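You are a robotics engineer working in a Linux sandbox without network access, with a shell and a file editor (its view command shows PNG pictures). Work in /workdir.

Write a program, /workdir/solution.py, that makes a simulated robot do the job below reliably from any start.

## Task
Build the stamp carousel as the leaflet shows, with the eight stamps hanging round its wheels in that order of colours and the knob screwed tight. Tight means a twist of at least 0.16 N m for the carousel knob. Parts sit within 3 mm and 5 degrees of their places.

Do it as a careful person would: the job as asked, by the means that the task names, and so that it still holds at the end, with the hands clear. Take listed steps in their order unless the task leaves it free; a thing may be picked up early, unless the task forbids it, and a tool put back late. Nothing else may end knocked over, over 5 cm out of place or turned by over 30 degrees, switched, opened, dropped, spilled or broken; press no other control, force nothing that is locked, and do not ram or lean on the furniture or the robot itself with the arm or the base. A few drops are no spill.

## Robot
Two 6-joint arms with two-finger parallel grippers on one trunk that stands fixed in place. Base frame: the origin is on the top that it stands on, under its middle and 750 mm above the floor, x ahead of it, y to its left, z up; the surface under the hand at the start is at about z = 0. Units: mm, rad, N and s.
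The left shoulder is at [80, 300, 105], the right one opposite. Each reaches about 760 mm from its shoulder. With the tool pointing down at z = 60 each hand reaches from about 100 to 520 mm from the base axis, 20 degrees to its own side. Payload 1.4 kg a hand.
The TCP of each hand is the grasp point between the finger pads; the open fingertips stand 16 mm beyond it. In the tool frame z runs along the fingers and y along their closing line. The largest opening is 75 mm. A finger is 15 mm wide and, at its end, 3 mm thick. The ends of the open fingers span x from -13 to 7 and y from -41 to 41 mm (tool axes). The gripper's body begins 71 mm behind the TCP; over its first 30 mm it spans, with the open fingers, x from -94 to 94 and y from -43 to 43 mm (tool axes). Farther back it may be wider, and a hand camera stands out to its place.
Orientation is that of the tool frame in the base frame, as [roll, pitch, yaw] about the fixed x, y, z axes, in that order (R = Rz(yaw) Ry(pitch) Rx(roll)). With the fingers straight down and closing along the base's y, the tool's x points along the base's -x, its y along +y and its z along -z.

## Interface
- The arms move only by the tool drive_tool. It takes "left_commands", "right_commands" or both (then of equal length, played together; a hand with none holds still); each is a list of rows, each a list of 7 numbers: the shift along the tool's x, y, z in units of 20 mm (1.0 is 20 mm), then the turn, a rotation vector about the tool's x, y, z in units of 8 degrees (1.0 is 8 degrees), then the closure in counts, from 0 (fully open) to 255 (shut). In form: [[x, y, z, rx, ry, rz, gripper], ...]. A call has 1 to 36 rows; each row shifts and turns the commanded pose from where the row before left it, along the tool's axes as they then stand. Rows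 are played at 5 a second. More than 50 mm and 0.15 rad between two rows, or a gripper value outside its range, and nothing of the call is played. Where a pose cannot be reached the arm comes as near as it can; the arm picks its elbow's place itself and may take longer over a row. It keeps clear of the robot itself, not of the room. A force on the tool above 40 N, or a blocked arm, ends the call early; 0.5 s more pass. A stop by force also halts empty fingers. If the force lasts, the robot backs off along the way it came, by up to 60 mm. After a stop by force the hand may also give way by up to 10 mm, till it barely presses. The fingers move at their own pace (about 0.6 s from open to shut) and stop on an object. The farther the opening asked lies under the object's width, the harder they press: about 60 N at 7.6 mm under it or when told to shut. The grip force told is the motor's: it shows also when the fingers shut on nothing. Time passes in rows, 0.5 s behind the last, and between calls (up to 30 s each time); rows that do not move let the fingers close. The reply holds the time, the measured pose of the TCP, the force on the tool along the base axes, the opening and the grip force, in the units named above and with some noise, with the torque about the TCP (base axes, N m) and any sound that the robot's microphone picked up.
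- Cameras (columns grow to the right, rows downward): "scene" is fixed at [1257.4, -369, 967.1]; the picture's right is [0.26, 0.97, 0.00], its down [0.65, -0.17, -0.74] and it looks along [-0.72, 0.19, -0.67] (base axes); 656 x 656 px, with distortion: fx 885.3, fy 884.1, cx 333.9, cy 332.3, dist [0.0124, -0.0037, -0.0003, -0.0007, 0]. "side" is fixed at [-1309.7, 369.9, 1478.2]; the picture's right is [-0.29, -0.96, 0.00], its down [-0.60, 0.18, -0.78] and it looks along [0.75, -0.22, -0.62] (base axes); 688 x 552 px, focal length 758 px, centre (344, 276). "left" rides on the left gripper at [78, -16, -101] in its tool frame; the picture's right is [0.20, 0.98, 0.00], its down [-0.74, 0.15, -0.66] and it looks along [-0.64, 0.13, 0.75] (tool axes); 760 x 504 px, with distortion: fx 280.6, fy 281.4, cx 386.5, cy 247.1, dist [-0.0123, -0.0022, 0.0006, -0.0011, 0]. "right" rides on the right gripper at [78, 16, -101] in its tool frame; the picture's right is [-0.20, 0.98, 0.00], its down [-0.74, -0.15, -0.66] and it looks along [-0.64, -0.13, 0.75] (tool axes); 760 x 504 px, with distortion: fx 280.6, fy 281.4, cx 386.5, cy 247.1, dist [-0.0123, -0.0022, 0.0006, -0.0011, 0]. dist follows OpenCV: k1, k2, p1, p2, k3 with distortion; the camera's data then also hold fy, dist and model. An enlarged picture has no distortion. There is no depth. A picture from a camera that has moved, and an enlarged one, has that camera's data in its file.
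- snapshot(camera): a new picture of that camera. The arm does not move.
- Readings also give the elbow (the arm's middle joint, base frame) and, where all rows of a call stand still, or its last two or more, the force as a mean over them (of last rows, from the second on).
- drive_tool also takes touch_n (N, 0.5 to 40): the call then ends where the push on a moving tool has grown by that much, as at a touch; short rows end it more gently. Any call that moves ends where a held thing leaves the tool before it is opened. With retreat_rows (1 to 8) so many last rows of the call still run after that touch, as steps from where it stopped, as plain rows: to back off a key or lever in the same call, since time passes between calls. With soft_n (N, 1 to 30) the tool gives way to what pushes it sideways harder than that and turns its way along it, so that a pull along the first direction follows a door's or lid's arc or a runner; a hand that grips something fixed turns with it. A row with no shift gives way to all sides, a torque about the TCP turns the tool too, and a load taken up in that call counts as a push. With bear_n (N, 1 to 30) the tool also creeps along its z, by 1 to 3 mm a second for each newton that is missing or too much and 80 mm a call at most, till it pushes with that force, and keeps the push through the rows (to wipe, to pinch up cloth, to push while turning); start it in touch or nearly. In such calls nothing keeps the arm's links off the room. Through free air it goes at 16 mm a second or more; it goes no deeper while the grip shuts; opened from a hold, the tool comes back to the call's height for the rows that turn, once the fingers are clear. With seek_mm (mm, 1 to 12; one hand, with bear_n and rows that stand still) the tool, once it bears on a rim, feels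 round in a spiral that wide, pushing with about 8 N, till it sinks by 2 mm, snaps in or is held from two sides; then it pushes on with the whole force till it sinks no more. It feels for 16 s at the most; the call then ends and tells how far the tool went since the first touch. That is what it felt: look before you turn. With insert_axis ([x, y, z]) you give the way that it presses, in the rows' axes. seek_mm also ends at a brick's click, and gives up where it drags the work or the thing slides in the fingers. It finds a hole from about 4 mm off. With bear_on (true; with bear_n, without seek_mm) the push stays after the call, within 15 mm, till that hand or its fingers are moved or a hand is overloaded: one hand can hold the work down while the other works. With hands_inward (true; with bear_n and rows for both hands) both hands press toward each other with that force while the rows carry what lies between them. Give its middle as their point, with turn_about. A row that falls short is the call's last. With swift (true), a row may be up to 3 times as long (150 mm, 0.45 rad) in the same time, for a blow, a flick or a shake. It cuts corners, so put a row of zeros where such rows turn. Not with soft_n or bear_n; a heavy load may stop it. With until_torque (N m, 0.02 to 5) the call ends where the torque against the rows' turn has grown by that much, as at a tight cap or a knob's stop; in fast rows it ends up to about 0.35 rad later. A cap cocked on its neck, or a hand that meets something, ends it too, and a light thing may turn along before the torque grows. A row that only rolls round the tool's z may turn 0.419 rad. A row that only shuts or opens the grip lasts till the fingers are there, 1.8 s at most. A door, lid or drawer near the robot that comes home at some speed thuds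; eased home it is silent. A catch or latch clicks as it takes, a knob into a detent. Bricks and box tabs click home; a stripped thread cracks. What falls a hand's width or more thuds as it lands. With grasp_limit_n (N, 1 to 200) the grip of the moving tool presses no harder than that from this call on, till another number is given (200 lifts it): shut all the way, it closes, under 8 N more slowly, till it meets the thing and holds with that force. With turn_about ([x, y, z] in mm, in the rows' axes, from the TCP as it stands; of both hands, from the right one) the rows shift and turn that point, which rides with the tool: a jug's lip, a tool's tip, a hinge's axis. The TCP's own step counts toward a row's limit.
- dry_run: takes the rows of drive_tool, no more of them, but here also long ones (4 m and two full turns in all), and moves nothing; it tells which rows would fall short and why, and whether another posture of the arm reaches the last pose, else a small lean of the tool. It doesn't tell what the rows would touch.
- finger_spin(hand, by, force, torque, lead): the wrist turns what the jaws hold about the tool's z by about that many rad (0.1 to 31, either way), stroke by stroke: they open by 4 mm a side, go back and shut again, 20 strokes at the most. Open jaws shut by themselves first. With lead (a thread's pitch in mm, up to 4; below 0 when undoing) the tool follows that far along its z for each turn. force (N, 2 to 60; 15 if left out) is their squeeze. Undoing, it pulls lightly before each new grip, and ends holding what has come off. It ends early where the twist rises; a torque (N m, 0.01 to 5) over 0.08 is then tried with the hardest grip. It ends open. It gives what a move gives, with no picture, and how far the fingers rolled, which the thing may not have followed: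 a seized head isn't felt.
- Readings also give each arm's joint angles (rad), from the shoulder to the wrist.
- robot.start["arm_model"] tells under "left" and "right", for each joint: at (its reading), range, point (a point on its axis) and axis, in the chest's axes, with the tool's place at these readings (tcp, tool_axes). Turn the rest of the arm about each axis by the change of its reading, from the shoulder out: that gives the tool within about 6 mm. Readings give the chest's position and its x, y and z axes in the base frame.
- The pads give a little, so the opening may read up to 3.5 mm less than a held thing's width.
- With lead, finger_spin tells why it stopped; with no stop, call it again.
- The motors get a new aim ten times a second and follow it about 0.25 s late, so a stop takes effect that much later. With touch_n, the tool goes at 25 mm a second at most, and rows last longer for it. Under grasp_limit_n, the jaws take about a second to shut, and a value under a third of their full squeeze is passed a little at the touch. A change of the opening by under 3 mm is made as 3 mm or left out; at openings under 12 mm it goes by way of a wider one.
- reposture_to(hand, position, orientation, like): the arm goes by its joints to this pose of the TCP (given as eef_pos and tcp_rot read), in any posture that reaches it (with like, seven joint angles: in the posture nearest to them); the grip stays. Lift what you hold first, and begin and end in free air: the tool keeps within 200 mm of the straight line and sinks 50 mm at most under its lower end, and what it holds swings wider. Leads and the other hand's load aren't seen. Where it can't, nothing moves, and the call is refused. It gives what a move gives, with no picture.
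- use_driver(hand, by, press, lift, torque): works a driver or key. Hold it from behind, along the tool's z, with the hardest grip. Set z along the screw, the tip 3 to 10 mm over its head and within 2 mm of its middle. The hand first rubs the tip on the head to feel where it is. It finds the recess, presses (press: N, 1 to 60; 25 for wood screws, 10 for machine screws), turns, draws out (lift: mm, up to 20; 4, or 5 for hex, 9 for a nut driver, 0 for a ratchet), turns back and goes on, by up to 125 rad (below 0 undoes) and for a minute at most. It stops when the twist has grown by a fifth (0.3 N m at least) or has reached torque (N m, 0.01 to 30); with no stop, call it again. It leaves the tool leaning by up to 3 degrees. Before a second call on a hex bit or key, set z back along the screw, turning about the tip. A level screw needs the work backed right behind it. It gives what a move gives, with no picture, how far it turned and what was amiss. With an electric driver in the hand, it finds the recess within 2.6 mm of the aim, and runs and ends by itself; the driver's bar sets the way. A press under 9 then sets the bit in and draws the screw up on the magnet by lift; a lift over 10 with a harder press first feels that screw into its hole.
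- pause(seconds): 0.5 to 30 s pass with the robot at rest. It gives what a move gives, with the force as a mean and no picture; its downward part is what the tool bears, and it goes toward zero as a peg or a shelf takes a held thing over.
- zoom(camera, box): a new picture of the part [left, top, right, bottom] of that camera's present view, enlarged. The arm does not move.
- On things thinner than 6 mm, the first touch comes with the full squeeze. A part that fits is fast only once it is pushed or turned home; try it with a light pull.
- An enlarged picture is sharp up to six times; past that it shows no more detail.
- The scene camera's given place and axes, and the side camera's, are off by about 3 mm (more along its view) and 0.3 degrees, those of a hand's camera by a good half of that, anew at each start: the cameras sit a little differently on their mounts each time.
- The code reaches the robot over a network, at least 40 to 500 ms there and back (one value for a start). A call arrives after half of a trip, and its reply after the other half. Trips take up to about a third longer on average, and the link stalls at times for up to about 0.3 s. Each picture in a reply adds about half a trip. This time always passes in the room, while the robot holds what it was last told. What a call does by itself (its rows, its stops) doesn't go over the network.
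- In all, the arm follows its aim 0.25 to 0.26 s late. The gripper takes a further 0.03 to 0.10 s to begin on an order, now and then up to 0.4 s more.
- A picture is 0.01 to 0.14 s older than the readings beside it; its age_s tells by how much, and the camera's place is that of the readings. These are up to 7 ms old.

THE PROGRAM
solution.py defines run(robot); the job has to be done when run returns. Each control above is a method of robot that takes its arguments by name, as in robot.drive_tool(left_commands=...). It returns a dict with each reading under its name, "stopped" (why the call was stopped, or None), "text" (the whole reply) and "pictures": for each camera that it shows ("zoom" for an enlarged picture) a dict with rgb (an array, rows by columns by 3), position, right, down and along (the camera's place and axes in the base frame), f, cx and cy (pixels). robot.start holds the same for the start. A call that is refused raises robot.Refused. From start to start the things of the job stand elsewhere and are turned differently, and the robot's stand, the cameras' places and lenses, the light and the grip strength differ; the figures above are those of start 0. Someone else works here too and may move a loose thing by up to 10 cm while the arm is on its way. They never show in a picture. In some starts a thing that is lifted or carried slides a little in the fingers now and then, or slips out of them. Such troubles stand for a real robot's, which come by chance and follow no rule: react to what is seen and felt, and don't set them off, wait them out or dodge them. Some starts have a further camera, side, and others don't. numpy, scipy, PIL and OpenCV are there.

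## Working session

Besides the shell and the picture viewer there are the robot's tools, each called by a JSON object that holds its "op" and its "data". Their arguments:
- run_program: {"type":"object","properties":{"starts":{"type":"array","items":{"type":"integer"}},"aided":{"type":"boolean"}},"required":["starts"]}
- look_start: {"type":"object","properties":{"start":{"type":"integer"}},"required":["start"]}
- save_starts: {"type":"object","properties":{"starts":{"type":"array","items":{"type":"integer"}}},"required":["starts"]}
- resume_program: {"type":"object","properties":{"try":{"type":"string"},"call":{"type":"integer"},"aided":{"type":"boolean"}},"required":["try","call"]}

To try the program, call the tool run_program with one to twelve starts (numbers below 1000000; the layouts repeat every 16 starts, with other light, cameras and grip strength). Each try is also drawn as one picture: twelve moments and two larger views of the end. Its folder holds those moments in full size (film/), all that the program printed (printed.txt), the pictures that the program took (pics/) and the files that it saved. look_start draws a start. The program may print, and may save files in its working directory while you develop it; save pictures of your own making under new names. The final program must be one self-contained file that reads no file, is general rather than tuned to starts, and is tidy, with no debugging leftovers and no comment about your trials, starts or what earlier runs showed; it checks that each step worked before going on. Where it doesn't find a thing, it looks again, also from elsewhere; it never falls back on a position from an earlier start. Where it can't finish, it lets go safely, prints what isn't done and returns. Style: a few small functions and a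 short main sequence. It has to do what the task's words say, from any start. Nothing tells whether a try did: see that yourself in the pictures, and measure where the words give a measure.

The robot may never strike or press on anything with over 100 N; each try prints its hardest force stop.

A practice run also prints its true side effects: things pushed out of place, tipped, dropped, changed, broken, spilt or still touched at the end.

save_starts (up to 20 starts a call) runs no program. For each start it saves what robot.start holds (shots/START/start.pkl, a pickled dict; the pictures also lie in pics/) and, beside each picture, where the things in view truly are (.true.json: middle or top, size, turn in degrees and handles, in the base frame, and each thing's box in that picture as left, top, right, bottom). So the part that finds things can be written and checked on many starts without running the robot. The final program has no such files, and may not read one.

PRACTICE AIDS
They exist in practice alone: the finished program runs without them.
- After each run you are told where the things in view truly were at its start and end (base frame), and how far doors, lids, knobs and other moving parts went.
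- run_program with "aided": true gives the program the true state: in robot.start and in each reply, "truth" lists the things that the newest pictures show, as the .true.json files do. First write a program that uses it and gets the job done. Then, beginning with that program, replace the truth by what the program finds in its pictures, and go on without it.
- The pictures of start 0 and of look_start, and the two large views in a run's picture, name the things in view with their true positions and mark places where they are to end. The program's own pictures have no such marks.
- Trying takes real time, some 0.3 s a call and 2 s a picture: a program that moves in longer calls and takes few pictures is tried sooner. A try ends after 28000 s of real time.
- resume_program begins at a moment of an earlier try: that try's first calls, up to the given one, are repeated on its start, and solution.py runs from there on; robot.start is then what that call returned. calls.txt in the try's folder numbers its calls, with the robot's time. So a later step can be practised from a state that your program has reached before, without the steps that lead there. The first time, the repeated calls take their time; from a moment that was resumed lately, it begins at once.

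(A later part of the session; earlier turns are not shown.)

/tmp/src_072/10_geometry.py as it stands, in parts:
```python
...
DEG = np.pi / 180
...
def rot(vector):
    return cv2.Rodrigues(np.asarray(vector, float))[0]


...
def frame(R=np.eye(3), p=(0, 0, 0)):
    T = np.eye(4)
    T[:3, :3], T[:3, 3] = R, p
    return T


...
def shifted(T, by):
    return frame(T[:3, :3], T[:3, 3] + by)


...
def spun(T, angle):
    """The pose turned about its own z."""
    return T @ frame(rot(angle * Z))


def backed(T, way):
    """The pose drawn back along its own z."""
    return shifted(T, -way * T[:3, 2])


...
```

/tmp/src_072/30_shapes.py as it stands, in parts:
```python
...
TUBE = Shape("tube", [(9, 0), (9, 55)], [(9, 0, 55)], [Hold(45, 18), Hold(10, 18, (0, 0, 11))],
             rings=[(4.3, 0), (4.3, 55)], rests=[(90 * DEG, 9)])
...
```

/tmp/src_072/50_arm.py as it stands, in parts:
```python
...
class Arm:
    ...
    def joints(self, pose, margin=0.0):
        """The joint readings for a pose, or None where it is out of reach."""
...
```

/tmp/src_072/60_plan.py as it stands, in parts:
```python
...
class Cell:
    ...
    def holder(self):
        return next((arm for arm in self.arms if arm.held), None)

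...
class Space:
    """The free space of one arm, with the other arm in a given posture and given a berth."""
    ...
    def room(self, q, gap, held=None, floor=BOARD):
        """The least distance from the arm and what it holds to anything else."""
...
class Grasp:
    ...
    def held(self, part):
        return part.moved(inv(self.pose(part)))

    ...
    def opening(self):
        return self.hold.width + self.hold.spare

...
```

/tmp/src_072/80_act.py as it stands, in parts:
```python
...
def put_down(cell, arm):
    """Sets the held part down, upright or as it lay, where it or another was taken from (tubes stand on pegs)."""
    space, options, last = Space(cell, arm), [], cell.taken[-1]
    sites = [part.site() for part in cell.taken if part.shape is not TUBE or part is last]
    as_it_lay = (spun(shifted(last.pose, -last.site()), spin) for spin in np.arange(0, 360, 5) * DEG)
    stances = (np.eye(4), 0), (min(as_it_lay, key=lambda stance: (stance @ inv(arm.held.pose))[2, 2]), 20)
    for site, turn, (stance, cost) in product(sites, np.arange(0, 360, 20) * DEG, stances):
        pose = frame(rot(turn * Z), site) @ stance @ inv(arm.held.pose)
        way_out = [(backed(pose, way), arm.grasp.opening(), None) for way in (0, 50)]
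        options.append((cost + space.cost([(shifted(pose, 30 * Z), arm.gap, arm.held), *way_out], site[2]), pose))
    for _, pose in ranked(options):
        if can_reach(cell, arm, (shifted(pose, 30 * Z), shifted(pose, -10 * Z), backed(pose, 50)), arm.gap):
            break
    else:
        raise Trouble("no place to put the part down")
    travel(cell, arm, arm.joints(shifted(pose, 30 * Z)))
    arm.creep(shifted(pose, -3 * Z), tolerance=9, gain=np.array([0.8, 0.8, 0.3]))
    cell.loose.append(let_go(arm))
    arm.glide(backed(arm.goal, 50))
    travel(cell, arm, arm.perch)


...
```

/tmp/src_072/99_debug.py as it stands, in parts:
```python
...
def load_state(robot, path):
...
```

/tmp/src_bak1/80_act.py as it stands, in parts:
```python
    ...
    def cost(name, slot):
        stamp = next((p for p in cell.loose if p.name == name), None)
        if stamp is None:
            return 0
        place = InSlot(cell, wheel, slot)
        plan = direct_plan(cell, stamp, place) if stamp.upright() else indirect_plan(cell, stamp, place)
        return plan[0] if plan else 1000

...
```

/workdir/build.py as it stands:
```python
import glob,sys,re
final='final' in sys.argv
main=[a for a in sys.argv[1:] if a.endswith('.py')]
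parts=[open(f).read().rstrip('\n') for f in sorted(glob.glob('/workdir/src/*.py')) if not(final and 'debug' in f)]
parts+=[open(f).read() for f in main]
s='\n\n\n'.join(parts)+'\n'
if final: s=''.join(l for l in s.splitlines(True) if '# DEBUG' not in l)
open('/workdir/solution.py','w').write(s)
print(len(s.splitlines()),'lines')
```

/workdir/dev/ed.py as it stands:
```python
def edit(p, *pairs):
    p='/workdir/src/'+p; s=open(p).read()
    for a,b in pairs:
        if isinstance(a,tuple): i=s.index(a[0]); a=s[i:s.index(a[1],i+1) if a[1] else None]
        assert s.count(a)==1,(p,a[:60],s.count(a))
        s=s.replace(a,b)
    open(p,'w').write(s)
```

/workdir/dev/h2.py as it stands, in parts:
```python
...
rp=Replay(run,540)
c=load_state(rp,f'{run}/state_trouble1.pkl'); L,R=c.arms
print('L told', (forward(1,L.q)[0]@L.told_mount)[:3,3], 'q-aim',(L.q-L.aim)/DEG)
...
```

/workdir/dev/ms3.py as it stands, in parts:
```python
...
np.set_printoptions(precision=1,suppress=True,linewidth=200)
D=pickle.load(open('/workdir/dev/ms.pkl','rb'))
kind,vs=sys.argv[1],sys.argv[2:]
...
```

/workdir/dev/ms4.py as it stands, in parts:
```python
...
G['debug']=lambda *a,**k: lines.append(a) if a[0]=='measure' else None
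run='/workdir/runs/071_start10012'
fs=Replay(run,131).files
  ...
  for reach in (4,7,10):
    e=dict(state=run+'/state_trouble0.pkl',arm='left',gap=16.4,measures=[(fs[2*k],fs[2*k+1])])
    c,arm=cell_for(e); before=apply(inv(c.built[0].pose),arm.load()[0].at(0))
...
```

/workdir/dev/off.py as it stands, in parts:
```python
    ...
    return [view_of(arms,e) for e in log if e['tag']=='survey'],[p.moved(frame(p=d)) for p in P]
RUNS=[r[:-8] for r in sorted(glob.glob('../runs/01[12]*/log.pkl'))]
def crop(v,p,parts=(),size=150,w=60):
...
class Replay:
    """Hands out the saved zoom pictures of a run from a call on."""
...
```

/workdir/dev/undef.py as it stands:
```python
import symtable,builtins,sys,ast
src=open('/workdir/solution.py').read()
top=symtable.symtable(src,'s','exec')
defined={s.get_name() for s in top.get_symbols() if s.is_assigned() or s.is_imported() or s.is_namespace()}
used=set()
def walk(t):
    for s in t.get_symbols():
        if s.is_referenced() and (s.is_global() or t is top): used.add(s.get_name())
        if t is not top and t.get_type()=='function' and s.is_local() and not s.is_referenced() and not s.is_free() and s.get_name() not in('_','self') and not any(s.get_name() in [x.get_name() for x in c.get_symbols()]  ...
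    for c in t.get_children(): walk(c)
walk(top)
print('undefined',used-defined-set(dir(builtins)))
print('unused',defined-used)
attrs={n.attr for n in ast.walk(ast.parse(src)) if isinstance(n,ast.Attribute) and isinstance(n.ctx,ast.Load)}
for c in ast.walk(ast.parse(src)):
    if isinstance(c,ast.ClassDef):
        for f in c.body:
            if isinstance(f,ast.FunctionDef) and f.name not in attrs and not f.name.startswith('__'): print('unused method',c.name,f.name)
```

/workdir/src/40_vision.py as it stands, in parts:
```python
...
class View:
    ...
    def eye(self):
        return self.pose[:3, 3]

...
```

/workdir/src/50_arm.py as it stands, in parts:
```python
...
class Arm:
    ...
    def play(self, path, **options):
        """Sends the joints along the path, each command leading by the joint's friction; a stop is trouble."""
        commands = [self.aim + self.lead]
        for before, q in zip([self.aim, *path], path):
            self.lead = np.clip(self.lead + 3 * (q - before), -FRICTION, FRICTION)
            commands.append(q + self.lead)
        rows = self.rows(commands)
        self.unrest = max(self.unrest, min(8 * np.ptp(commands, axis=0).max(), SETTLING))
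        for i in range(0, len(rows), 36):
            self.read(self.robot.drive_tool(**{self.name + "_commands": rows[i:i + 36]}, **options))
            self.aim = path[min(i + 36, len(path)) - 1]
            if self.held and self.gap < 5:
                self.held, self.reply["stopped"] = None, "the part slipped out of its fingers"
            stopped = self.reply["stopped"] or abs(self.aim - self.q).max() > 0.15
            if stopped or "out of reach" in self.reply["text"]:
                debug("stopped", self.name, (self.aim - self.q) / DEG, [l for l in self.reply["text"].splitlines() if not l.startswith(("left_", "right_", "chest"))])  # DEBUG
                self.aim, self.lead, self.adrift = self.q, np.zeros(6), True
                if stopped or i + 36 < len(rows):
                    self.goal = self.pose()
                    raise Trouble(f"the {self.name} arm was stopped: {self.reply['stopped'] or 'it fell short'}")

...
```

```bash
cd /workdir; grep -n "TROUBLE\|=== state\|^plan\|REFUSED" runs/071_start10008/debug.txt | tail -12 | cut -c1-140; cd dev; cat > q2.py <<'EOF'
from off import *
for run,tag in (('071_start10008','trouble1'),('071_start10008','trouble0'),('071_start10012','trouble2')):
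    c=load_state(Replay('../runs/'+run,1),f'../runs/{run}/state_{tag}.pkl'); arm=c.holder()
    if not arm: print(run,tag,'none held'); continue
    print(run,tag,arm.name,arm.held.name,'held axis',arm.held.pose[:3,2],arm.held.pose[:3,3],'tilt',arm.grasp.tilt/DEG,arm.gap)
    space, options, last = Space(c, arm), [], c.taken[-1]
    sites = [part.site() for part in c.taken if part.shape is not TUBE or part is last]
    as_it_lay = (spun(shifted(last.pose, -last.site()), spin) for spin in np.arange(0, 360, 5) * DEG)
    stances = (np.eye(4), 0), (min(as_it_lay, key=lambda stance: (stance @ inv(arm.held.pose))[2, 2]), 20)
    for site in sites:
        r=[]
        for turn in np.arange(0,360,20)*DEG:
            pose = frame(rot(turn * Z), site) @ inv(arm.held.pose)
            stops=[(shifted(pose, 30 * Z), arm.gap, arm.held)]+[(backed(pose, way), arm.grasp.opening(), None) for way in (0, 50)]
            qs=[arm.joints(p,0.02) for p,_,_ in stops]
            if all(q is not None for q in qs): r.append((round(turn/DEG),[round(space.room(q,g,h,site[2]),1) for q,(_,g,h) in zip(qs,stops)]))
        print('  ',site,str(r).replace('np.float64','')[:260])
EOF
python3 q2.py
```

```text
627:=== state 12 call 677 time 1005.1 1083.0 real 1748
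628:plan purple 17.02 right (59, 24) 50.0 10.0 False
673:=== state 13 call 735 time 1005.1 1156.3 real 1840
674:plan knob 37.32 right (16, 28) 45.0 0.0 False
685:TROUBLE a part is not where it was 745
686:=== state trouble0 call 745 time 1005.1 1176.7 real 1868
749:plan knob 137.23 right (16, 28) 53.3 6.6 True
767:TROUBLE no place to put the part down 818
768:=== state trouble1 call 818 time 1246.5 1351.1 real 2091
790:TROUBLE no place to put the part down 828
791:=== state trouble2 call 828 time 1372.5 1373.6 real 2137
881:=== state 14 call 910 time 1385.7 1468.1 real 2383
071_start10008 trouble1 right knob held axis [-0.71  0.37 -0.6 ] [10.86 -4.8  20.61] tilt 53.3 28.1
   [247.91 178.9   16.26] [(0, [(11.0), (0.2), (17.8)]), (20, [(-27.5), (0.2), (0.3)]), (40, [(-0.2), (0.2), (16.8)]), (60, [(26.4), (0.2), (45.6)]), (80, [(26.4), (0.2), (44.2)]), (100, [(26.4), (0.2), (22.8)]), (120, [(26.4), (0.2), (-8.9)])]
   [172.28  66.75  11.05] [(0, [(-2.5), (-2.5), (-36.6)]), (20, [(3.3), (-5.7), (-22.2)]), (40, [(-16.8), (-25.8), (-28.3)]), (60, [(18.7), (0.2), (30.3)]), (80, [(21.1), (0.2), (40.4)]), (100, [(21.1), (0.2), (29.3)]), (120, [(21.1), (0.2), (-1.1)]), (140, [(20.4), (0.2), (-8.2)])]
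   [142.53   2.06  11.42] [(20, [(-37.8), (-28.2), (-53.6)]), (40, [(5.3), (-3.7), (16.7)]), (60, [(21.5), (0.2), (40.7)]), (80, [(21.5), (0.2), (40.7)]), (100, [(21.5), (0.2), (40.7)]), (120, [(19.6), (0.2), (-11.9)]), (140, [(2.9), (-13.0), (-25.6)])]
   [ 452.23 -211.61    7.52] [(0, [(17.6), (0.2), (36.8)]), (20, [(17.6), (0.2), (36.8)]), (40, [(17.6), (0.2), (32.9)]), (60, [(17.6), (0.2), (7.6)]), (80, [(12.8), (0.2), (4.2)]), (300, [(-18.8), (-23.4), (-27.3)]), (320, [(-19.7), (-3.1), (-19.9)]), (340, [(-1.1), (0.2), (13.7)])]
   [ 460.41 -304.21    7.23] [(0, [(17.3), (0.2), (16.2)]), (20, [(8.6), (0.2), (5.2)]), (40, [(3.3), (0.2), (1.4)]), (60, [(1.5), (0.2), (0.6)]), (300, [(17.3), (0.2), (0.8)]), (320, [(17.3), (0.2), (28.8)]), (340, [(17.3), (0.2), (36.5)])]
   [ 33.53 169.62   1.54] [(20, [(-46.9), (-45.4), (-18.1)]), (40, [(-58.7), (-60.7), (-35.0)]), (60, [(-47.1), (-47.1), (-57.4)]), (80, [(-10.9), (-19.2), (-32.7)]), (100, [(-24.8), (-33.8), (-19.8)]), (120, [(2.8), (0.2), (15.4)]), (140, [(6.4), (0.2), (13.6)]), (160, [(-30.5), (-3.7
   [ 579.99 -115.17    7.65] [(0, [(-9.6), (0.2), (-19.1)]), (20, [(17.8), (0.2), (16.2)]), (40, [(17.8), (0.2), (37.0)]), (60, [(17.8), (0.2), (37.0)]), (320, [(17.8), (0.2), (3.5)]), (340, [(7.3), (0.2), (-18.2)])]
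   [205.12 -16.68  11.03] [(0, [(9.3), (0.2), (-27.8)]), (20, [(9.0), (0.2), (-2.9)]), (40, [(21.1), (0.2), (40.3)]), (60, [(21.1), (0.2), (40.3)]), (80, [(21.1), (0.2), (32.9)]), (100, [(12.6), (-11.3), (9.4)]), (120, [(-20.5), (-44.2), (-27.0)])]
   [ 410.47 -262.46    8.5 ] [(0, [(18.6), (0.2), (37.8)]), (20, [(18.6), (0.2), (25.7)]), (40, [(10.6), (0.2), (4.5)]), (60, [(5.2), (0.2), (1.8)]), (80, [(3.6), (0.2), (1.2)]), (300, [(-14.8), (0.2), (-19.0)]), (320, [(14.6), (0.2), (15.2)]), (340, [(18.6), (0.2), (37.8)])]
   [ 503.12 -253.04    7.17] [(0, [(17.3), (0.2), (36.5)]), (20, [(17.3), (0.2), (35.5)]), (40, [(13.5), (0.2), (6.1)]), (60, [(5.5), (0.2), (2.1)]), (300, [(17.3), (0.2), (-6.4)]), (320, [(12.4), (0.2), (-20.0)]), (340, [(17.3), (0.2), (26.5)])]
   [ 733.98 -199.02   -1.34] [(0, [(10.1), (-0.6), (29.3)]), (340, [(10.1), (-0.6), (29.3)])]
071_start10008 trouble0 none held
071_start10012 trouble2 left tube held axis [-0.85 -0.01 -0.52] [40.49 -1.33 28.71] tilt 50.0 16.1
   [ 224.37 -290.08   15.73] [(0, [(-27.1), (-12.4), (-24.6)]), (20, [(-28.5), (-11.3), (-12.7)]), (300, [(-12.6), (-5.5), (13.0)]), (320, [(-3.3), (-0.1), (5.4)]), (340, [(-44.6), (-41.4), (-15.7)])]
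```

```bash
cd /workdir; cat > /tmp/e.py <<'EOF'
import sys; sys.path.insert(0,'/workdir/dev')
from ed import edit
edit('80_act.py',
('''        way_out = [(backed(pose, way), arm.grasp.opening(), None) for way in (0, 50)]
        options.append((cost + space.cost([(shifted(pose, 30 * Z), arm.gap, arm.held), *way_out], site[2]), pose))
''','''        way_out = [(backed(pose, way), arm.grasp.opening(), None) for way in (0, 50)]
        options.append((cost + space.cost([(shifted(pose, 30 * Z), arm.gap, arm.held), *way_out], site[2] - 2), pose))
'''))
EOF
python3 /tmp/e.py; for d in runs/06[3-8]* runs/071*; do if [ -f $d/debug.txt ] && [ -f $d/state_05.pkl ]; then echo "$(basename $d) L$(( ${d##*start} % 16 )): $(grep -h "TROUBLE\|REFUSED\|STUCK\|AGAIN" $d/debug.txt | sed 's/TROUBLE //; s/AGAIN.*/AG/; s/the part slipped out of its fingers/SLIP/; s/the \(left\|right\) arm was stopped: //' | tr '\n' '|' | cut -c1-330)"; fi; done
```

```text
063_start6010 L10: stopped in row 3 (left hand): the held thing left the tool; the commanded pose is now the measured one 133|SLIP 134|REFUSED|REFUSED|REFUSED|
063_start7008 L0: 
063_start7009 L1: 
063_start7010 L2: 
063_start7014 L6: REFUSED|
063_start7016 L8: 
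063_start7019 L11: 
063_start7022 L14: a part is not where it was 477|
065_start8001 L1: AG|the carousel is not where it was 95|AG|the carousel is not where it was 167|
065_start8004 L4: AG|the carousel is not where it was 90|AG|the carousel is not where it was 153|SLIP 204|AG|the carousel is not where it was 342|
065_start8007 L7: AG|the carousel is not where it was 91|stopped in row 3 (left hand): the held thing left the tool; the commanded pose is now the measured one 145|SLIP 146|SLIP 214|AG|the carousel is not where it was 296|AG|AG|
065_start8009 L9: AG|the carousel is not where it was 103|AG|the carousel is not where it was 161|
065_start8010 L10: AG|the carousel is not where it was 103|
065_start8011 L11: AG|the carousel is not where it was 92|AG|the carousel is not where it was 201|
065_start8012 L12: AG|AG|the carousel is not where it was 276|AG|
065_start8014 L14: AG|the carousel is not where it was 93|AG|
068_start10004 L4: 
068_start10009 L9: REFUSED|REFUSED|REFUSED|a part is not where it was 721|
068_start10011 L11: 
068_start10013 L13: 
068_start9020 L12: a part is not where it was 542|AG|the carousel is not where it was 551|AG|
068_start9021 L13: SLIP 197|
071_start10000 L0: SLIP 286|REFUSED|REFUSED|SLIP 686|REFUSED|REFUSED|
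071_start10001 L1: 
071_start10002 L2: REFUSED|
071_start10007 L7: stopped in row 11 (left hand): the held thing left the tool; the commanded pose is now the measured one 411|SLIP 412|
071_start10008 L8: a part is not where it was 745|no place to put the part down 818|no place to put the part down 828|
071_start10012 L12: AG|the part does not go over the rod 208|the part does not go over the rod 325|no place to put the part down 335|
071_start10014 L14: 
071_start9020 L12: SLIP 306|SLIP 873|purple: not to be reached 1000|purple: not to be seen 1126|purple: not to be seen 1252|purple: not to be seen 1378|purple: not to be seen 1504|purple: not to be seen 1630|
```

```bash
cd /workdir; python3 build.py && python3 dev/undef.py | tail -2; grep -v "# DEBUG" solution.py | awk 'length>120' | head
```

```text
2237 lines
undefined set()
unused {'load_state', 'run'}
    return " ".join(f"{t['name'].split()[0]}{[int(v) for v in t['centre']]}t{t.get('tilt')}y{t['yaw']:.0f}" for t in ts if foot and norm(np.subtract(t["centre"], foot[0]["centre"])[:2]) < 110 and "board" not in t["name"])
    arms = [{**{k: v for k, v in vars(a).items() if k not in ("robot", "other", "held", "grasp", "reply", "lens")}, "held": enc(a.held),
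    pickle.dump((arms, [enc(p) for p in cell.built], [enc(p) for p in cell.loose], cell.visited, [enc(p) for p in cell.taken], {n: (s.wheel.name, s.slot) for n, s in cell.slots.items()}), open(f"state_{tag}.pkl", "wb"))
    debug("=== state", tag, "call", getattr(robot, "calls", None), "time", cell.arms[0].reply["time"], cell.arms[1].reply["time"], "real", round(time.time() - _T0))
    cell.arms, cell.built, cell.loose, cell.visited = [Arm.__new__(Arm) for a in arms], [dec(e) for e in built], [dec(e) for e in loose], visited
        vars(a).update(d, robot=robot, other=o, held=dec(d["held"]), grasp=d["grasp"] and Grasp(a, Hold(*list(d["grasp"][0].values())[:5]), *d["grasp"][1:]), reply={"time": 0})
```

{"op": "run_program", "data": {"starts": [10028,10027,10025,10015,10020,10021,10019,10022]}}

```text
start 10028: the program ran to its end; ended at 2253 s after 1302 calls; force stops 0; side effects: none; picture: runs/073_start10028/film.png
truly, at the start (base frame, mm): carousel foot middle [335.0, 8.0, 91.0], turned -80.0 degrees; spacer tube middle [200.0, 269.0, 36.0], turned -151.0 degrees; large stamp wheel middle [397.0, 184.0, 19.0], turned -98.0 degrees; urgent stamp middle [259.0, -163.0, 43.0], turned -90.0 degrees; shipped stamp middle [205.0, 160.0, 43.0], turned -90.0 degrees; checked stamp middle [450.0, -393.0, 14.0], turned -10.0 degrees; draft stamp middle [254.0, 247.0, 43.0], turned -155.0 degrees; void stamp middle [205.0, 225.0, 43.0], turned -90.0 degrees; spacer tube middle [228.0, -292.0, 36.0], turned -90.0 degrees; small stamp wheel middle [403.0, -214.0, 19.0], turned 8.0 degrees; filed stamp middle [270.0, 160.0, 43.0], turned -90.0 degrees; received stamp middle [194.0, -162.0, 43.0], turned -90.0 degrees; export stamp middle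 [258.0, -228.0, 43.0], turned -90.0 degrees; carousel knob middle [386.0, -380.0, 12.0], turned 32.0 degrees; left stamp board middle [315.0, 225.0, 12.0], turned -90.0 degrees; right stamp board middle [303.0, -228.0, 12.0], turned -90.0 degrees
truly, at the end (base frame, mm): carousel foot middle [337.0, 8.0, 91.0], turned -81.0 degrees; spacer tube middle [337.0, 8.0, 123.0], turned 179.0 degrees; large stamp wheel middle [337.0, 8.0, 84.0], turned -107.0 degrees; urgent stamp middle [387.0, 25.0, 65.0], turned -105.0 degrees; shipped stamp middle [336.0, 60.0, 65.0], turned -146.0 degrees; checked stamp middle [287.0, 24.0, 65.0], turned 117.0 degrees; draft stamp middle [307.0, -34.0, 65.0], turned 164.0 degrees; void stamp middle [368.0, -34.0, 65.0], turned -132.0 degrees; spacer tube middle [337.0, 8.0, 46.0], turned -59.0 degrees; small stamp wheel middle [337.0, 8.0, 161.0], turned -11.0 degrees; filed stamp middle [373.0, 20.0, 142.0], turned -127.0 degrees; received stamp middle [307.0, 33.0, 142.0], turned -54.0 degrees; export stamp middle [329.0, -31.0, 142.0], turned -44.0 degrees; carousel knob middle [337.0, 8.0, 185.0], turned 77.0 degrees; right stamp board middle [303.0, -228.0, 12.0], turned -90.0 degrees; left stamp board middle [315.0, 225.0, 12.0], turned -90.0 degrees
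The carousel is built and its knob is tight.

start 10027: the program ran to its end; ended at 1953 s after 1215 calls; force stops 0; side effects: none; picture: runs/073_start10027/film.png
truly, at the start (base frame, mm): carousel foot middle [358.0, 186.0, 91.0], turned 86.0 degrees; spacer tube middle [221.0, 371.0, 36.0], turned 80.0 degrees; large stamp wheel middle [442.0, 406.0, 19.0], turned -81.0 degrees; urgent stamp middle [479.0, -262.0, 14.0], turned -15.0 degrees; shipped stamp middle [296.0, 472.0, 43.0], turned 150.0 degrees; checked stamp middle [255.0, -95.0, 43.0], turned -90.0 degrees; draft stamp middle [275.0, 329.0, 43.0], turned 0.0 degrees; void stamp middle [259.0, 373.0, 43.0], turned -88.0 degrees; spacer tube middle [290.0, -160.0, 36.0], turned -90.0 degrees; small stamp wheel middle [490.0, -19.0, 19.0], turned 175.0 degrees; filed stamp middle [327.0, 310.0, 43.0], turned -88.0 degrees; received stamp middle [255.0, -30.0, 43.0], turned -90.0 degrees; export stamp middle [320.0, -95.0, 43.0], turned -90.0 degrees; carousel knob middle [453.0, -154.0, 20.0], turned 89.0 degrees; left stamp board middle [369.0, 377.0, 12.0], turned -88.0 degrees; ballpoint pen middle [321.0, -270.0, 4.0], turned -172.0 degrees
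truly, at the end (base frame, mm): carousel foot middle [358.0, 186.0, 91.0], turned 86.0 degrees; spacer tube middle [359.0, 186.0, 123.0], turned 0.0 degrees; large stamp wheel middle [359.0, 186.0, 84.0], turned -115.0 degrees; urgent stamp middle [409.0, 196.0, 65.0], turned -68.0 degrees; shipped stamp middle [364.0, 238.0, 65.0], turned 103.0 degrees; checked stamp middle [310.0, 209.0, 65.0], turned -59.0 degrees; draft stamp middle [322.0, 148.0, 65.0], turned -53.0 degrees; void stamp middle [383.0, 140.0, 65.0], turned -150.0 degrees; spacer tube middle [358.0, 186.0, 46.0], turned -145.0 degrees; small stamp wheel middle [359.0, 185.0, 161.0], turned -139.0 degrees; filed stamp middle [397.0, 193.0, 142.0], turned -113.0 degrees; received stamp middle [333.0, 215.0, 142.0], turned -49.0 degrees; export stamp middle [345.0, 149.0, 142.0], turned -76.0 degrees; carousel knob middle [358.0, 186.0, 185.0], turned 133.0 degrees; left stamp board middle [369.0, 377.0, 12.0], turned -88.0 degrees; ballpoint pen middle [321.0, -270.0, 4.0], turned -172.0 degrees
truly, parts that move: file cover turns from 0 (shut) to 178 (open) degrees: -0 at the start, -0 to -0 on the way, -0 at the end
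The carousel is built and its knob is tight.

start 10025: the program ran to its end; ended at 2284 s after 1299 calls; force stops 0; side effects: none; picture: runs/073_start10025/film.png
truly, at the start (base frame, mm): carousel foot middle [324.0, 116.0, 91.0], turned -80.0 degrees; spacer tube middle [202.0, 434.0, 28.0], turned 103.0 degrees; large stamp wheel middle [393.0, 308.0, 19.0], turned -93.0 degrees; urgent stamp middle [273.0, -106.0, 43.0], turned -86.0 degrees; shipped stamp middle [151.0, 260.0, 35.0], turned 127.0 degrees; checked stamp middle [213.0, -175.0, 43.0], turned -86.0 degrees; draft stamp middle [279.0, 314.0, 43.0], turned -93.0 degrees; void stamp middle [204.0, 338.0, 43.0], turned 137.0 degrees; spacer tube middle [252.0, -237.0, 36.0], turned -86.0 degrees; small stamp wheel middle [440.0, -204.0, 19.0], turned -5.0 degrees; filed stamp middle [236.0, 249.0, 43.0], turned 29.0 degrees; received stamp middle [463.0, -92.0, 43.0], turned 41.0 degrees; export stamp middle [366.0, -115.0, 43.0], turned 85.0 degrees; carousel knob middle [342.0, -239.0, 20.0], turned -86.0 degrees; left stamp board middle [324.0, 312.0, 12.0], turned -93.0 degrees; ballpoint pen middle [271.0, -320.0, 4.0], turned -172.0 degrees
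truly, at the end (base frame, mm): carousel foot middle [325.0, 114.0, 91.0], turned -80.0 degrees; spacer tube middle [325.0, 114.0, 123.0], turned 0.0 degrees; large stamp wheel middle [325.0, 114.0, 84.0], turned -148.0 degrees; urgent stamp middle [321.0, 62.0, 65.0], turned -60.0 degrees; shipped stamp middle [373.0, 95.0, 65.0], turned 97.0 degrees; checked stamp middle [358.0, 155.0, 65.0], turned -86.0 degrees; draft stamp middle [297.0, 158.0, 65.0], turned -170.0 degrees; void stamp middle [274.0, 101.0, 65.0], turned 116.0 degrees; spacer tube middle [325.0, 115.0, 46.0], turned 1.0 degrees; small stamp wheel middle [325.0, 115.0, 161.0], turned -4.0 degrees; filed stamp middle [322.0, 75.0, 142.0], turned 30.0 degrees; received stamp middle [359.0, 131.0, 142.0], turned 46.0 degrees; export stamp middle [293.0, 135.0, 142.0], turned 102.0 degrees; carousel knob middle [325.0, 114.0, 185.0], turned -48.0 degrees; left stamp board middle [324.0, 312.0, 12.0], turned -93.0 degrees; right stamp board middle [322.0, -168.0, 12.0], turned -86.0 degrees
The carousel is built and its knob is tight.

start 10015: the program ran to its end; ended at 1765 s after 1247 calls; force stops 0; side effects: none; picture: runs/073_start10015/film.png
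truly, at the start (base frame, mm): carousel foot middle [336.0, -58.0, 91.0], turned -39.0 degrees; spacer tube middle [106.0, 92.0, 36.0], turned -45.0 degrees; large stamp wheel middle [253.0, 147.0, 19.0], turned -45.0 degrees; urgent stamp middle [444.0, -214.0, 43.0], turned -41.0 degrees; shipped stamp middle [159.0, 80.0, 43.0], turned 73.0 degrees; checked stamp middle [451.0, -306.0, 43.0], turned -41.0 degrees; draft stamp middle [216.0, 23.0, 43.0], turned -7.0 degrees; void stamp middle [117.0, 42.0, 43.0], turned -168.0 degrees; spacer tube middle [651.0, -290.0, 28.0], turned 77.0 degrees; small stamp wheel middle [606.0, -148.0, 19.0], turned 39.0 degrees; filed stamp middle [27.0, 157.0, 14.0], turned 55.0 degrees; received stamp middle [401.0, -263.0, 43.0], turned -41.0 degrees; export stamp middle [493.0, -257.0, 43.0], turned -41.0 degrees; carousel knob middle [587.0, -259.0, 20.0], turned -41.0 degrees; tape roll middle [403.0, 382.0, 24.0], turned -135.0 degrees; right stamp board middle [523.0, -223.0, 12.0], turned -41.0 degrees
truly, at the end (base frame, mm): carousel foot middle [338.0, -59.0, 91.0], turned -40.0 degrees; spacer tube middle [337.0, -59.0, 46.0], turned -35.0 degrees; large stamp wheel middle [338.0, -59.0, 84.0], turned -74.0 degrees; urgent stamp middle [287.0, -73.0, 65.0], turned -18.0 degrees; shipped stamp middle [336.0, -111.0, 65.0], turned 31.0 degrees; checked stamp middle [387.0, -77.0, 65.0], turned 69.0 degrees; draft stamp middle [370.0, -18.0, 65.0], turned 5.0 degrees; void stamp middle [309.0, -15.0, 65.0], turned 135.0 degrees; spacer tube middle [338.0, -59.0, 123.0], turned 108.0 degrees; small stamp wheel middle [337.0, -58.0, 161.0], turned 44.0 degrees; filed stamp middle [300.0, -68.0, 142.0], turned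 70.0 degrees; received stamp middle [364.0, -86.0, 142.0], turned -70.0 degrees; export stamp middle [348.0, -22.0, 142.0], turned -5.0 degrees; carousel knob middle [338.0, -59.0, 185.0], turned -7.0 degrees; left stamp board middle [205.0, 99.0, 12.0], turned -45.0 degrees; tape roll middle [403.0, 382.0, 24.0], turned -135.0 degrees
The carousel is built and its knob is tight.

start 10020: the program ran to its end; ended at 1937 s after 1214 calls; force stops 0; side effects: none; picture: runs/073_start10020/film.png
truly, at the start (base frame, mm): carousel foot middle [271.0, 133.0, 91.0], turned -177.0 degrees; spacer tube middle [254.0, 459.0, 28.0], turned 148.0 degrees; large stamp wheel middle [421.0, 320.0, 19.0], turned 7.0 degrees; urgent stamp middle [284.0, -68.0, 43.0], turned -93.0 degrees; shipped stamp middle [186.0, 279.0, 43.0], turned 16.0 degrees; checked stamp middle [215.0, -129.0, 43.0], turned -93.0 degrees; draft stamp middle [265.0, 256.0, 43.0], turned 72.0 degrees; void stamp middle [315.0, 291.0, 43.0], turned 85.0 degrees; spacer tube middle [246.0, -196.0, 36.0], turned -93.0 degrees; small stamp wheel middle [415.0, -69.0, 19.0], turned -6.0 degrees; filed stamp middle [219.0, 331.0, 43.0], turned -101.0 degrees; received stamp middle [219.0, -64.0, 43.0], turned -93.0 degrees; export stamp middle [430.0, -213.0, 43.0], turned -25.0 degrees; carousel knob middle [373.0, -274.0, 12.0], turned 74.0 degrees; left stamp board middle [315.0, 325.0, 12.0], turned -90.0 degrees; ballpoint pen middle [271.0, -320.0, 4.0], turned -172.0 degrees
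truly, at the end (base frame, mm): carousel foot middle [233.0, 165.0, 91.0], turned 132.0 degrees; spacer tube middle [234.0, 165.0, 123.0], turned 18.0 degrees; large stamp wheel middle [234.0, 166.0, 84.0], turned -61.0 degrees; urgent stamp middle [256.0, 214.0, 65.0], turned -149.0 degrees; shipped stamp middle [196.0, 201.0, 65.0], turned -54.0 degrees; checked stamp middle [188.0, 140.0, 65.0], turned -95.0 degrees; draft stamp middle [244.0, 114.0, 65.0], turned -1.0 degrees; void stamp middle [286.0, 159.0, 65.0], turned -41.0 degrees; spacer tube middle [234.0, 165.0, 46.0], turned -117.0 degrees; small stamp wheel middle [234.0, 166.0, 161.0], turned -79.0 degrees; filed stamp middle [246.0, 203.0, 142.0], turned 128.0 degrees; received stamp middle [196.0, 158.0, 142.0], turned -67.0 degrees; export stamp middle [259.0, 136.0, 142.0], turned -37.0 degrees; carousel knob middle [233.0, 165.0, 185.0], turned 70.0 degrees; left stamp board middle [315.0, 325.0, 12.0], turned -90.0 degrees; right stamp board middle [325.0, -135.0, 12.0], turned -93.0 degrees
truly, parts that move: file cover turns from 0 (shut) to 178 (open) degrees: -0 at the start, -0 to -0 on the way, -0 at the end
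The carousel is built and its knob is tight.

start 10021: the program ran to its end; ended at 2319 s after 1372 calls; force stops 0; side effects: none; picture: runs/073_start10021/film.png
truly, at the start (base frame, mm): carousel foot middle [376.0, -35.0, 91.0], turned -135.0 degrees; spacer tube middle [201.0, 75.0, 36.0], turned -89.0 degrees; large stamp wheel middle [238.0, 172.0, 19.0], turned -36.0 degrees; urgent stamp middle [432.0, -222.0, 43.0], turned -45.0 degrees; shipped stamp middle [187.0, -11.0, 43.0], turned -36.0 degrees; checked stamp middle [641.0, -203.0, 43.0], turned 127.0 degrees; draft stamp middle [225.0, 24.0, 43.0], turned 12.0 degrees; void stamp middle [151.0, 80.0, 43.0], turned 59.0 degrees; spacer tube middle [504.0, -334.0, 36.0], turned -45.0 degrees; small stamp wheel middle [540.0, -169.0, 19.0], turned -45.0 degrees; filed stamp middle [97.0, -83.0, 14.0], turned -31.0 degrees; received stamp middle [387.0, -268.0, 43.0], turned -45.0 degrees; export stamp middle [712.0, -249.0, 35.0], turned -50.0 degrees; carousel knob middle [572.0, -275.0, 20.0], turned -45.0 degrees; tape roll middle [403.0, 382.0, 24.0], turned -135.0 degrees; right stamp board middle [510.0, -235.0, 12.0], turned -45.0 degrees
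truly, at the end (base frame, mm): carousel foot middle [375.0, -36.0, 91.0], turned -135.0 degrees; spacer tube middle [375.0, -36.0, 123.0], turned -132.0 degrees; large stamp wheel middle [375.0, -36.0, 84.0], turned -73.0 degrees; urgent stamp middle [324.0, -51.0, 65.0], turned -17.0 degrees; shipped stamp middle [373.0, -89.0, 65.0], turned -80.0 degrees; checked stamp middle [424.0, -53.0, 65.0], turned -166.0 degrees; draft stamp middle [407.0, 6.0, 65.0], turned 19.0 degrees; void stamp middle [345.0, 7.0, 65.0], turned -89.0 degrees; spacer tube middle [375.0, -35.0, 46.0], turned 34.0 degrees; small stamp wheel middle [376.0, -36.0, 161.0], turned -84.0 degrees; filed stamp middle [336.0, -40.0, 142.0], turned -85.0 degrees; received stamp middle [398.0, -67.0, 142.0], turned 26.0 degrees; export stamp middle [391.0, -1.0, 142.0], turned -13.0 degrees; carousel knob middle [375.0, -36.0, 185.0], turned -12.0 degrees; left stamp board middle [198.0, 117.0, 12.0], turned -36.0 degrees; tape roll middle [403.0, 382.0, 24.0], turned -135.0 degrees
Trouble: the left arm was stopped: the part slipped out of its fingers
The carousel is built and its knob is tight.

start 10019: the program ran to its end; ended at 2334 s after 1472 calls; force stops 0; side effects: none; picture: runs/073_start10019/film.png
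truly, at the start (base frame, mm): carousel foot middle [339.0, -49.0, 91.0], turned -143.0 degrees; spacer tube middle [141.0, 8.0, 36.0], turned 114.0 degrees; large stamp wheel middle [253.0, 147.0, 19.0], turned -45.0 degrees; urgent stamp middle [455.0, -228.0, 43.0], turned -44.0 degrees; shipped stamp middle [173.0, -25.0, 43.0], turned -45.0 degrees; checked stamp middle [456.0, -320.0, 43.0], turned -44.0 degrees; draft stamp middle [62.0, 145.0, 35.0], turned -60.0 degrees; void stamp middle [163.0, 89.0, 43.0], turned 83.0 degrees; spacer tube middle [527.0, -340.0, 36.0], turned -44.0 degrees; small stamp wheel middle [599.0, -131.0, 19.0], turned 41.0 degrees; filed stamp middle [219.0, 21.0, 43.0], turned -45.0 degrees; received stamp middle [409.0, -274.0, 43.0], turned -44.0 degrees; export stamp middle [655.0, -234.0, 43.0], turned -9.0 degrees; carousel knob middle [595.0, -280.0, 20.0], turned -44.0 degrees; tape roll middle [403.0, 382.0, 24.0], turned -135.0 degrees; right stamp board middle [533.0, -241.0, 12.0], turned -44.0 degrees
truly, at the end (base frame, mm): carousel foot middle [339.0, -50.0, 91.0], turned -144.0 degrees; spacer tube middle [339.0, -50.0, 123.0], turned 88.0 degrees; large stamp wheel middle [339.0, -50.0, 84.0], turned -72.0 degrees; urgent stamp middle [389.0, -66.0, 65.0], turned 16.0 degrees; shipped stamp middle [370.0, -8.0, 65.0], turned -25.0 degrees; checked stamp middle [308.0, -7.0, 65.0], turned -43.0 degrees; draft stamp middle [289.0, -66.0, 65.0], turned -128.0 degrees; void stamp middle [339.0, -102.0, 65.0], turned -156.0 degrees; spacer tube middle [339.0, -50.0, 46.0], turned -42.0 degrees; small stamp wheel middle [339.0, -50.0, 161.0], turned 71.0 degrees; filed stamp middle [375.0, -62.0, 142.0],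 turned -8.0 degrees; received stamp middle [332.0, -12.0, 142.0], turned 75.0 degrees; export stamp middle [310.0, -75.0, 142.0], turned 27.0 degrees; carousel knob middle [339.0, -50.0, 185.0], turned 8.0 degrees; left stamp board middle [205.0, 99.0, 12.0], turned -45.0 degrees; tape roll middle [403.0, 382.0, 24.0], turned -135.0 degrees
Trouble: the right arm was stopped: the part slipped out of its fingers
Trouble: the right arm was stopped: the part slipped out of its fingers
The carousel is built and its knob is tight.

start 10022: the program ran to its end; ended at 1912 s after 1259 calls; force stops 0; side effects: none; picture: runs/073_start10022/film.png
truly, at the start (base frame, mm): carousel foot middle [351.0, -51.0, 91.0], turned -57.0 degrees; spacer tube middle [112.0, 69.0, 36.0], turned -108.0 degrees; large stamp wheel middle [235.0, 173.0, 19.0], turned -37.0 degrees; urgent stamp middle [440.0, -224.0, 43.0], turned -49.0 degrees; shipped stamp middle [89.0, 116.0, 43.0], turned -91.0 degrees; checked stamp middle [434.0, -316.0, 43.0], turned -49.0 degrees; draft stamp middle [173.0, 67.0, 43.0], turned -45.0 degrees; void stamp middle [154.0, -4.0, 43.0], turned 127.0 degrees; spacer tube middle [502.0, -342.0, 36.0], turned -49.0 degrees; small stamp wheel middle [615.0, -166.0, 19.0], turned -140.0 degrees; filed stamp middle [219.0, 21.0, 43.0], turned -45.0 degrees; received stamp middle [391.0, -266.0, 43.0], turned -49.0 degrees; export stamp middle [483.0, -273.0, 43.0], turned -49.0 degrees; carousel knob middle [666.0, -312.0, 12.0], turned -117.0 degrees; right stamp board middle [517.0, -244.0, 12.0], turned -49.0 degrees; tape roll middle [403.0, 382.0, 24.0], turned -135.0 degrees
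truly, at the end (base frame, mm): carousel foot middle [351.0, -52.0, 91.0], turned -57.0 degrees; spacer tube middle [351.0, -52.0, 46.0], turned -149.0 degrees; large stamp wheel middle [352.0, -52.0, 84.0], turned -76.0 degrees; urgent stamp middle [300.0, -65.0, 65.0], turned -20.0 degrees; shipped stamp middle [348.0, -104.0, 65.0], turned -152.0 degrees; checked stamp middle [400.0, -71.0, 65.0], turned 12.0 degrees; draft stamp middle [385.0, -12.0, 65.0], turned -29.0 degrees; void stamp middle [324.0, -7.0, 65.0], turned 133.0 degrees; spacer tube middle [351.0, -51.0, 123.0], turned -14.0 degrees; small stamp wheel middle [352.0, -51.0, 161.0], turned -76.0 degrees; filed stamp middle [314.0, -61.0, 142.0], turned -65.0 degrees; received stamp middle [379.0, -79.0, 142.0], turned -80.0 degrees; export stamp middle [362.0, -15.0, 142.0], turned -14.0 degrees; carousel knob middle [351.0, -52.0, 185.0], turned 49.0 degrees; left stamp board middle [205.0, 99.0, 12.0], turned -45.0 degrees; tape roll middle [403.0, 382.0, 24.0], turned -135.0 degrees
The carousel is built and its knob is tight.
```

```bash
cd /workdir; grep -h "stayed\|first sight" runs/073_start10020/debug.txt; for d in runs/073*; do echo "$(basename $d) L$(( ${d##*start} % 16 )): $(awk '/^=== state/{printf "%s ", n; n=0} /^over the rod|^over the thread|^in the slot/{n++}' $d/debug.txt) | $(grep -h "TROUBLE\|REFUSED\|STUCK\|AGAIN" $d/debug.txt | sed 's/TROUBLE //; s/AGAIN.*/AG/; s/the part slipped out of its fingers/SLIP/; s/the \(left\|right\) arm was stopped: //' | tr '\n' '|' | cut -c1-200) strokes $(grep -c 'knob height' $d/debug.txt) sounds $(grep -c SOUND $d/debug.txt)"; done; echo; for d in runs/071*; do echo "$(basename $d): $(awk '/^=== state/{printf "%s ", n; n=0} /^over the rod|^over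 the thread|^in the slot/{n++}' $d/debug.txt)"; done; grep -h SOUND runs/073*/debug.txt | cut -d' ' -f3- | sed 's/[0-9.]\+/N/g' | sort | uniq -c
```

```text
first sight [np.float64(0.860655737704918), np.float64(0.8558558558558559)]
stayed 0.9 [[-0.1   0.25 -0.17]
073_start10015 L15:  3 3 1 1 1 1 1 3 3 1 2 2 5  |  strokes 21 sounds 2
073_start10019 L3:  4 4 0 1 1 1 1 1 3 4 1 1 0 1 5  | SLIP 192|SLIP 751| strokes 24 sounds 2
073_start10020 L4:  3 3 1 1 1 1 1 3 3 1 1 1 7  | AG|AG|AG| strokes 21 sounds 1
073_start10021 L5:  3 4 0 1 1 1 1 1 3 5 1 1 1 5  | SLIP 181| strokes 21 sounds 3
073_start10022 L6:  4 3 1 1 1 1 1 3 3 1 1 1 4  |  strokes 21 sounds 1
073_start10025 L9:  4 3 1 1 1 1 1 4 4 1 1 1 5  | REFUSED|REFUSED|REFUSED|REFUSED| strokes 21 sounds 0
073_start10027 L11:  4 3 1 1 1 1 1 3 3 1 1 1 5  |  strokes 21 sounds 0
073_start10028 L12:  4 4 1 1 1 1 1 4 3 1 1 1 7  |  strokes 21 sounds 1

071_start10000:  4 3 1 1 0 1 1 1 3 3 0 1 1 1 5 
071_start10001:  4 3 1 1 1 1 1 3 4 1 1 1 5 
071_start10002:  3 4 1 1 1 1 2 3 4 1 1 1 7 
071_start10007:  4 3 1 1 1 1 0 0 1 3 3 1 1 1 4 
071_start10008:  4 3 1 1 1 1 1 4 4 1 1 1 0 0 0 11 
071_start10012:  14 14 0 13 4 1 1 1 1 1 4 4 1 1 1 19 
071_start10014:  3 3 1 2 1 1 1 5 3 1 1 1 4 
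071_start9020:  7 4 1 0 1 1 1 1 5 3 1 1 0 0 0 0 0 0 0 
     10 heard: thud
```

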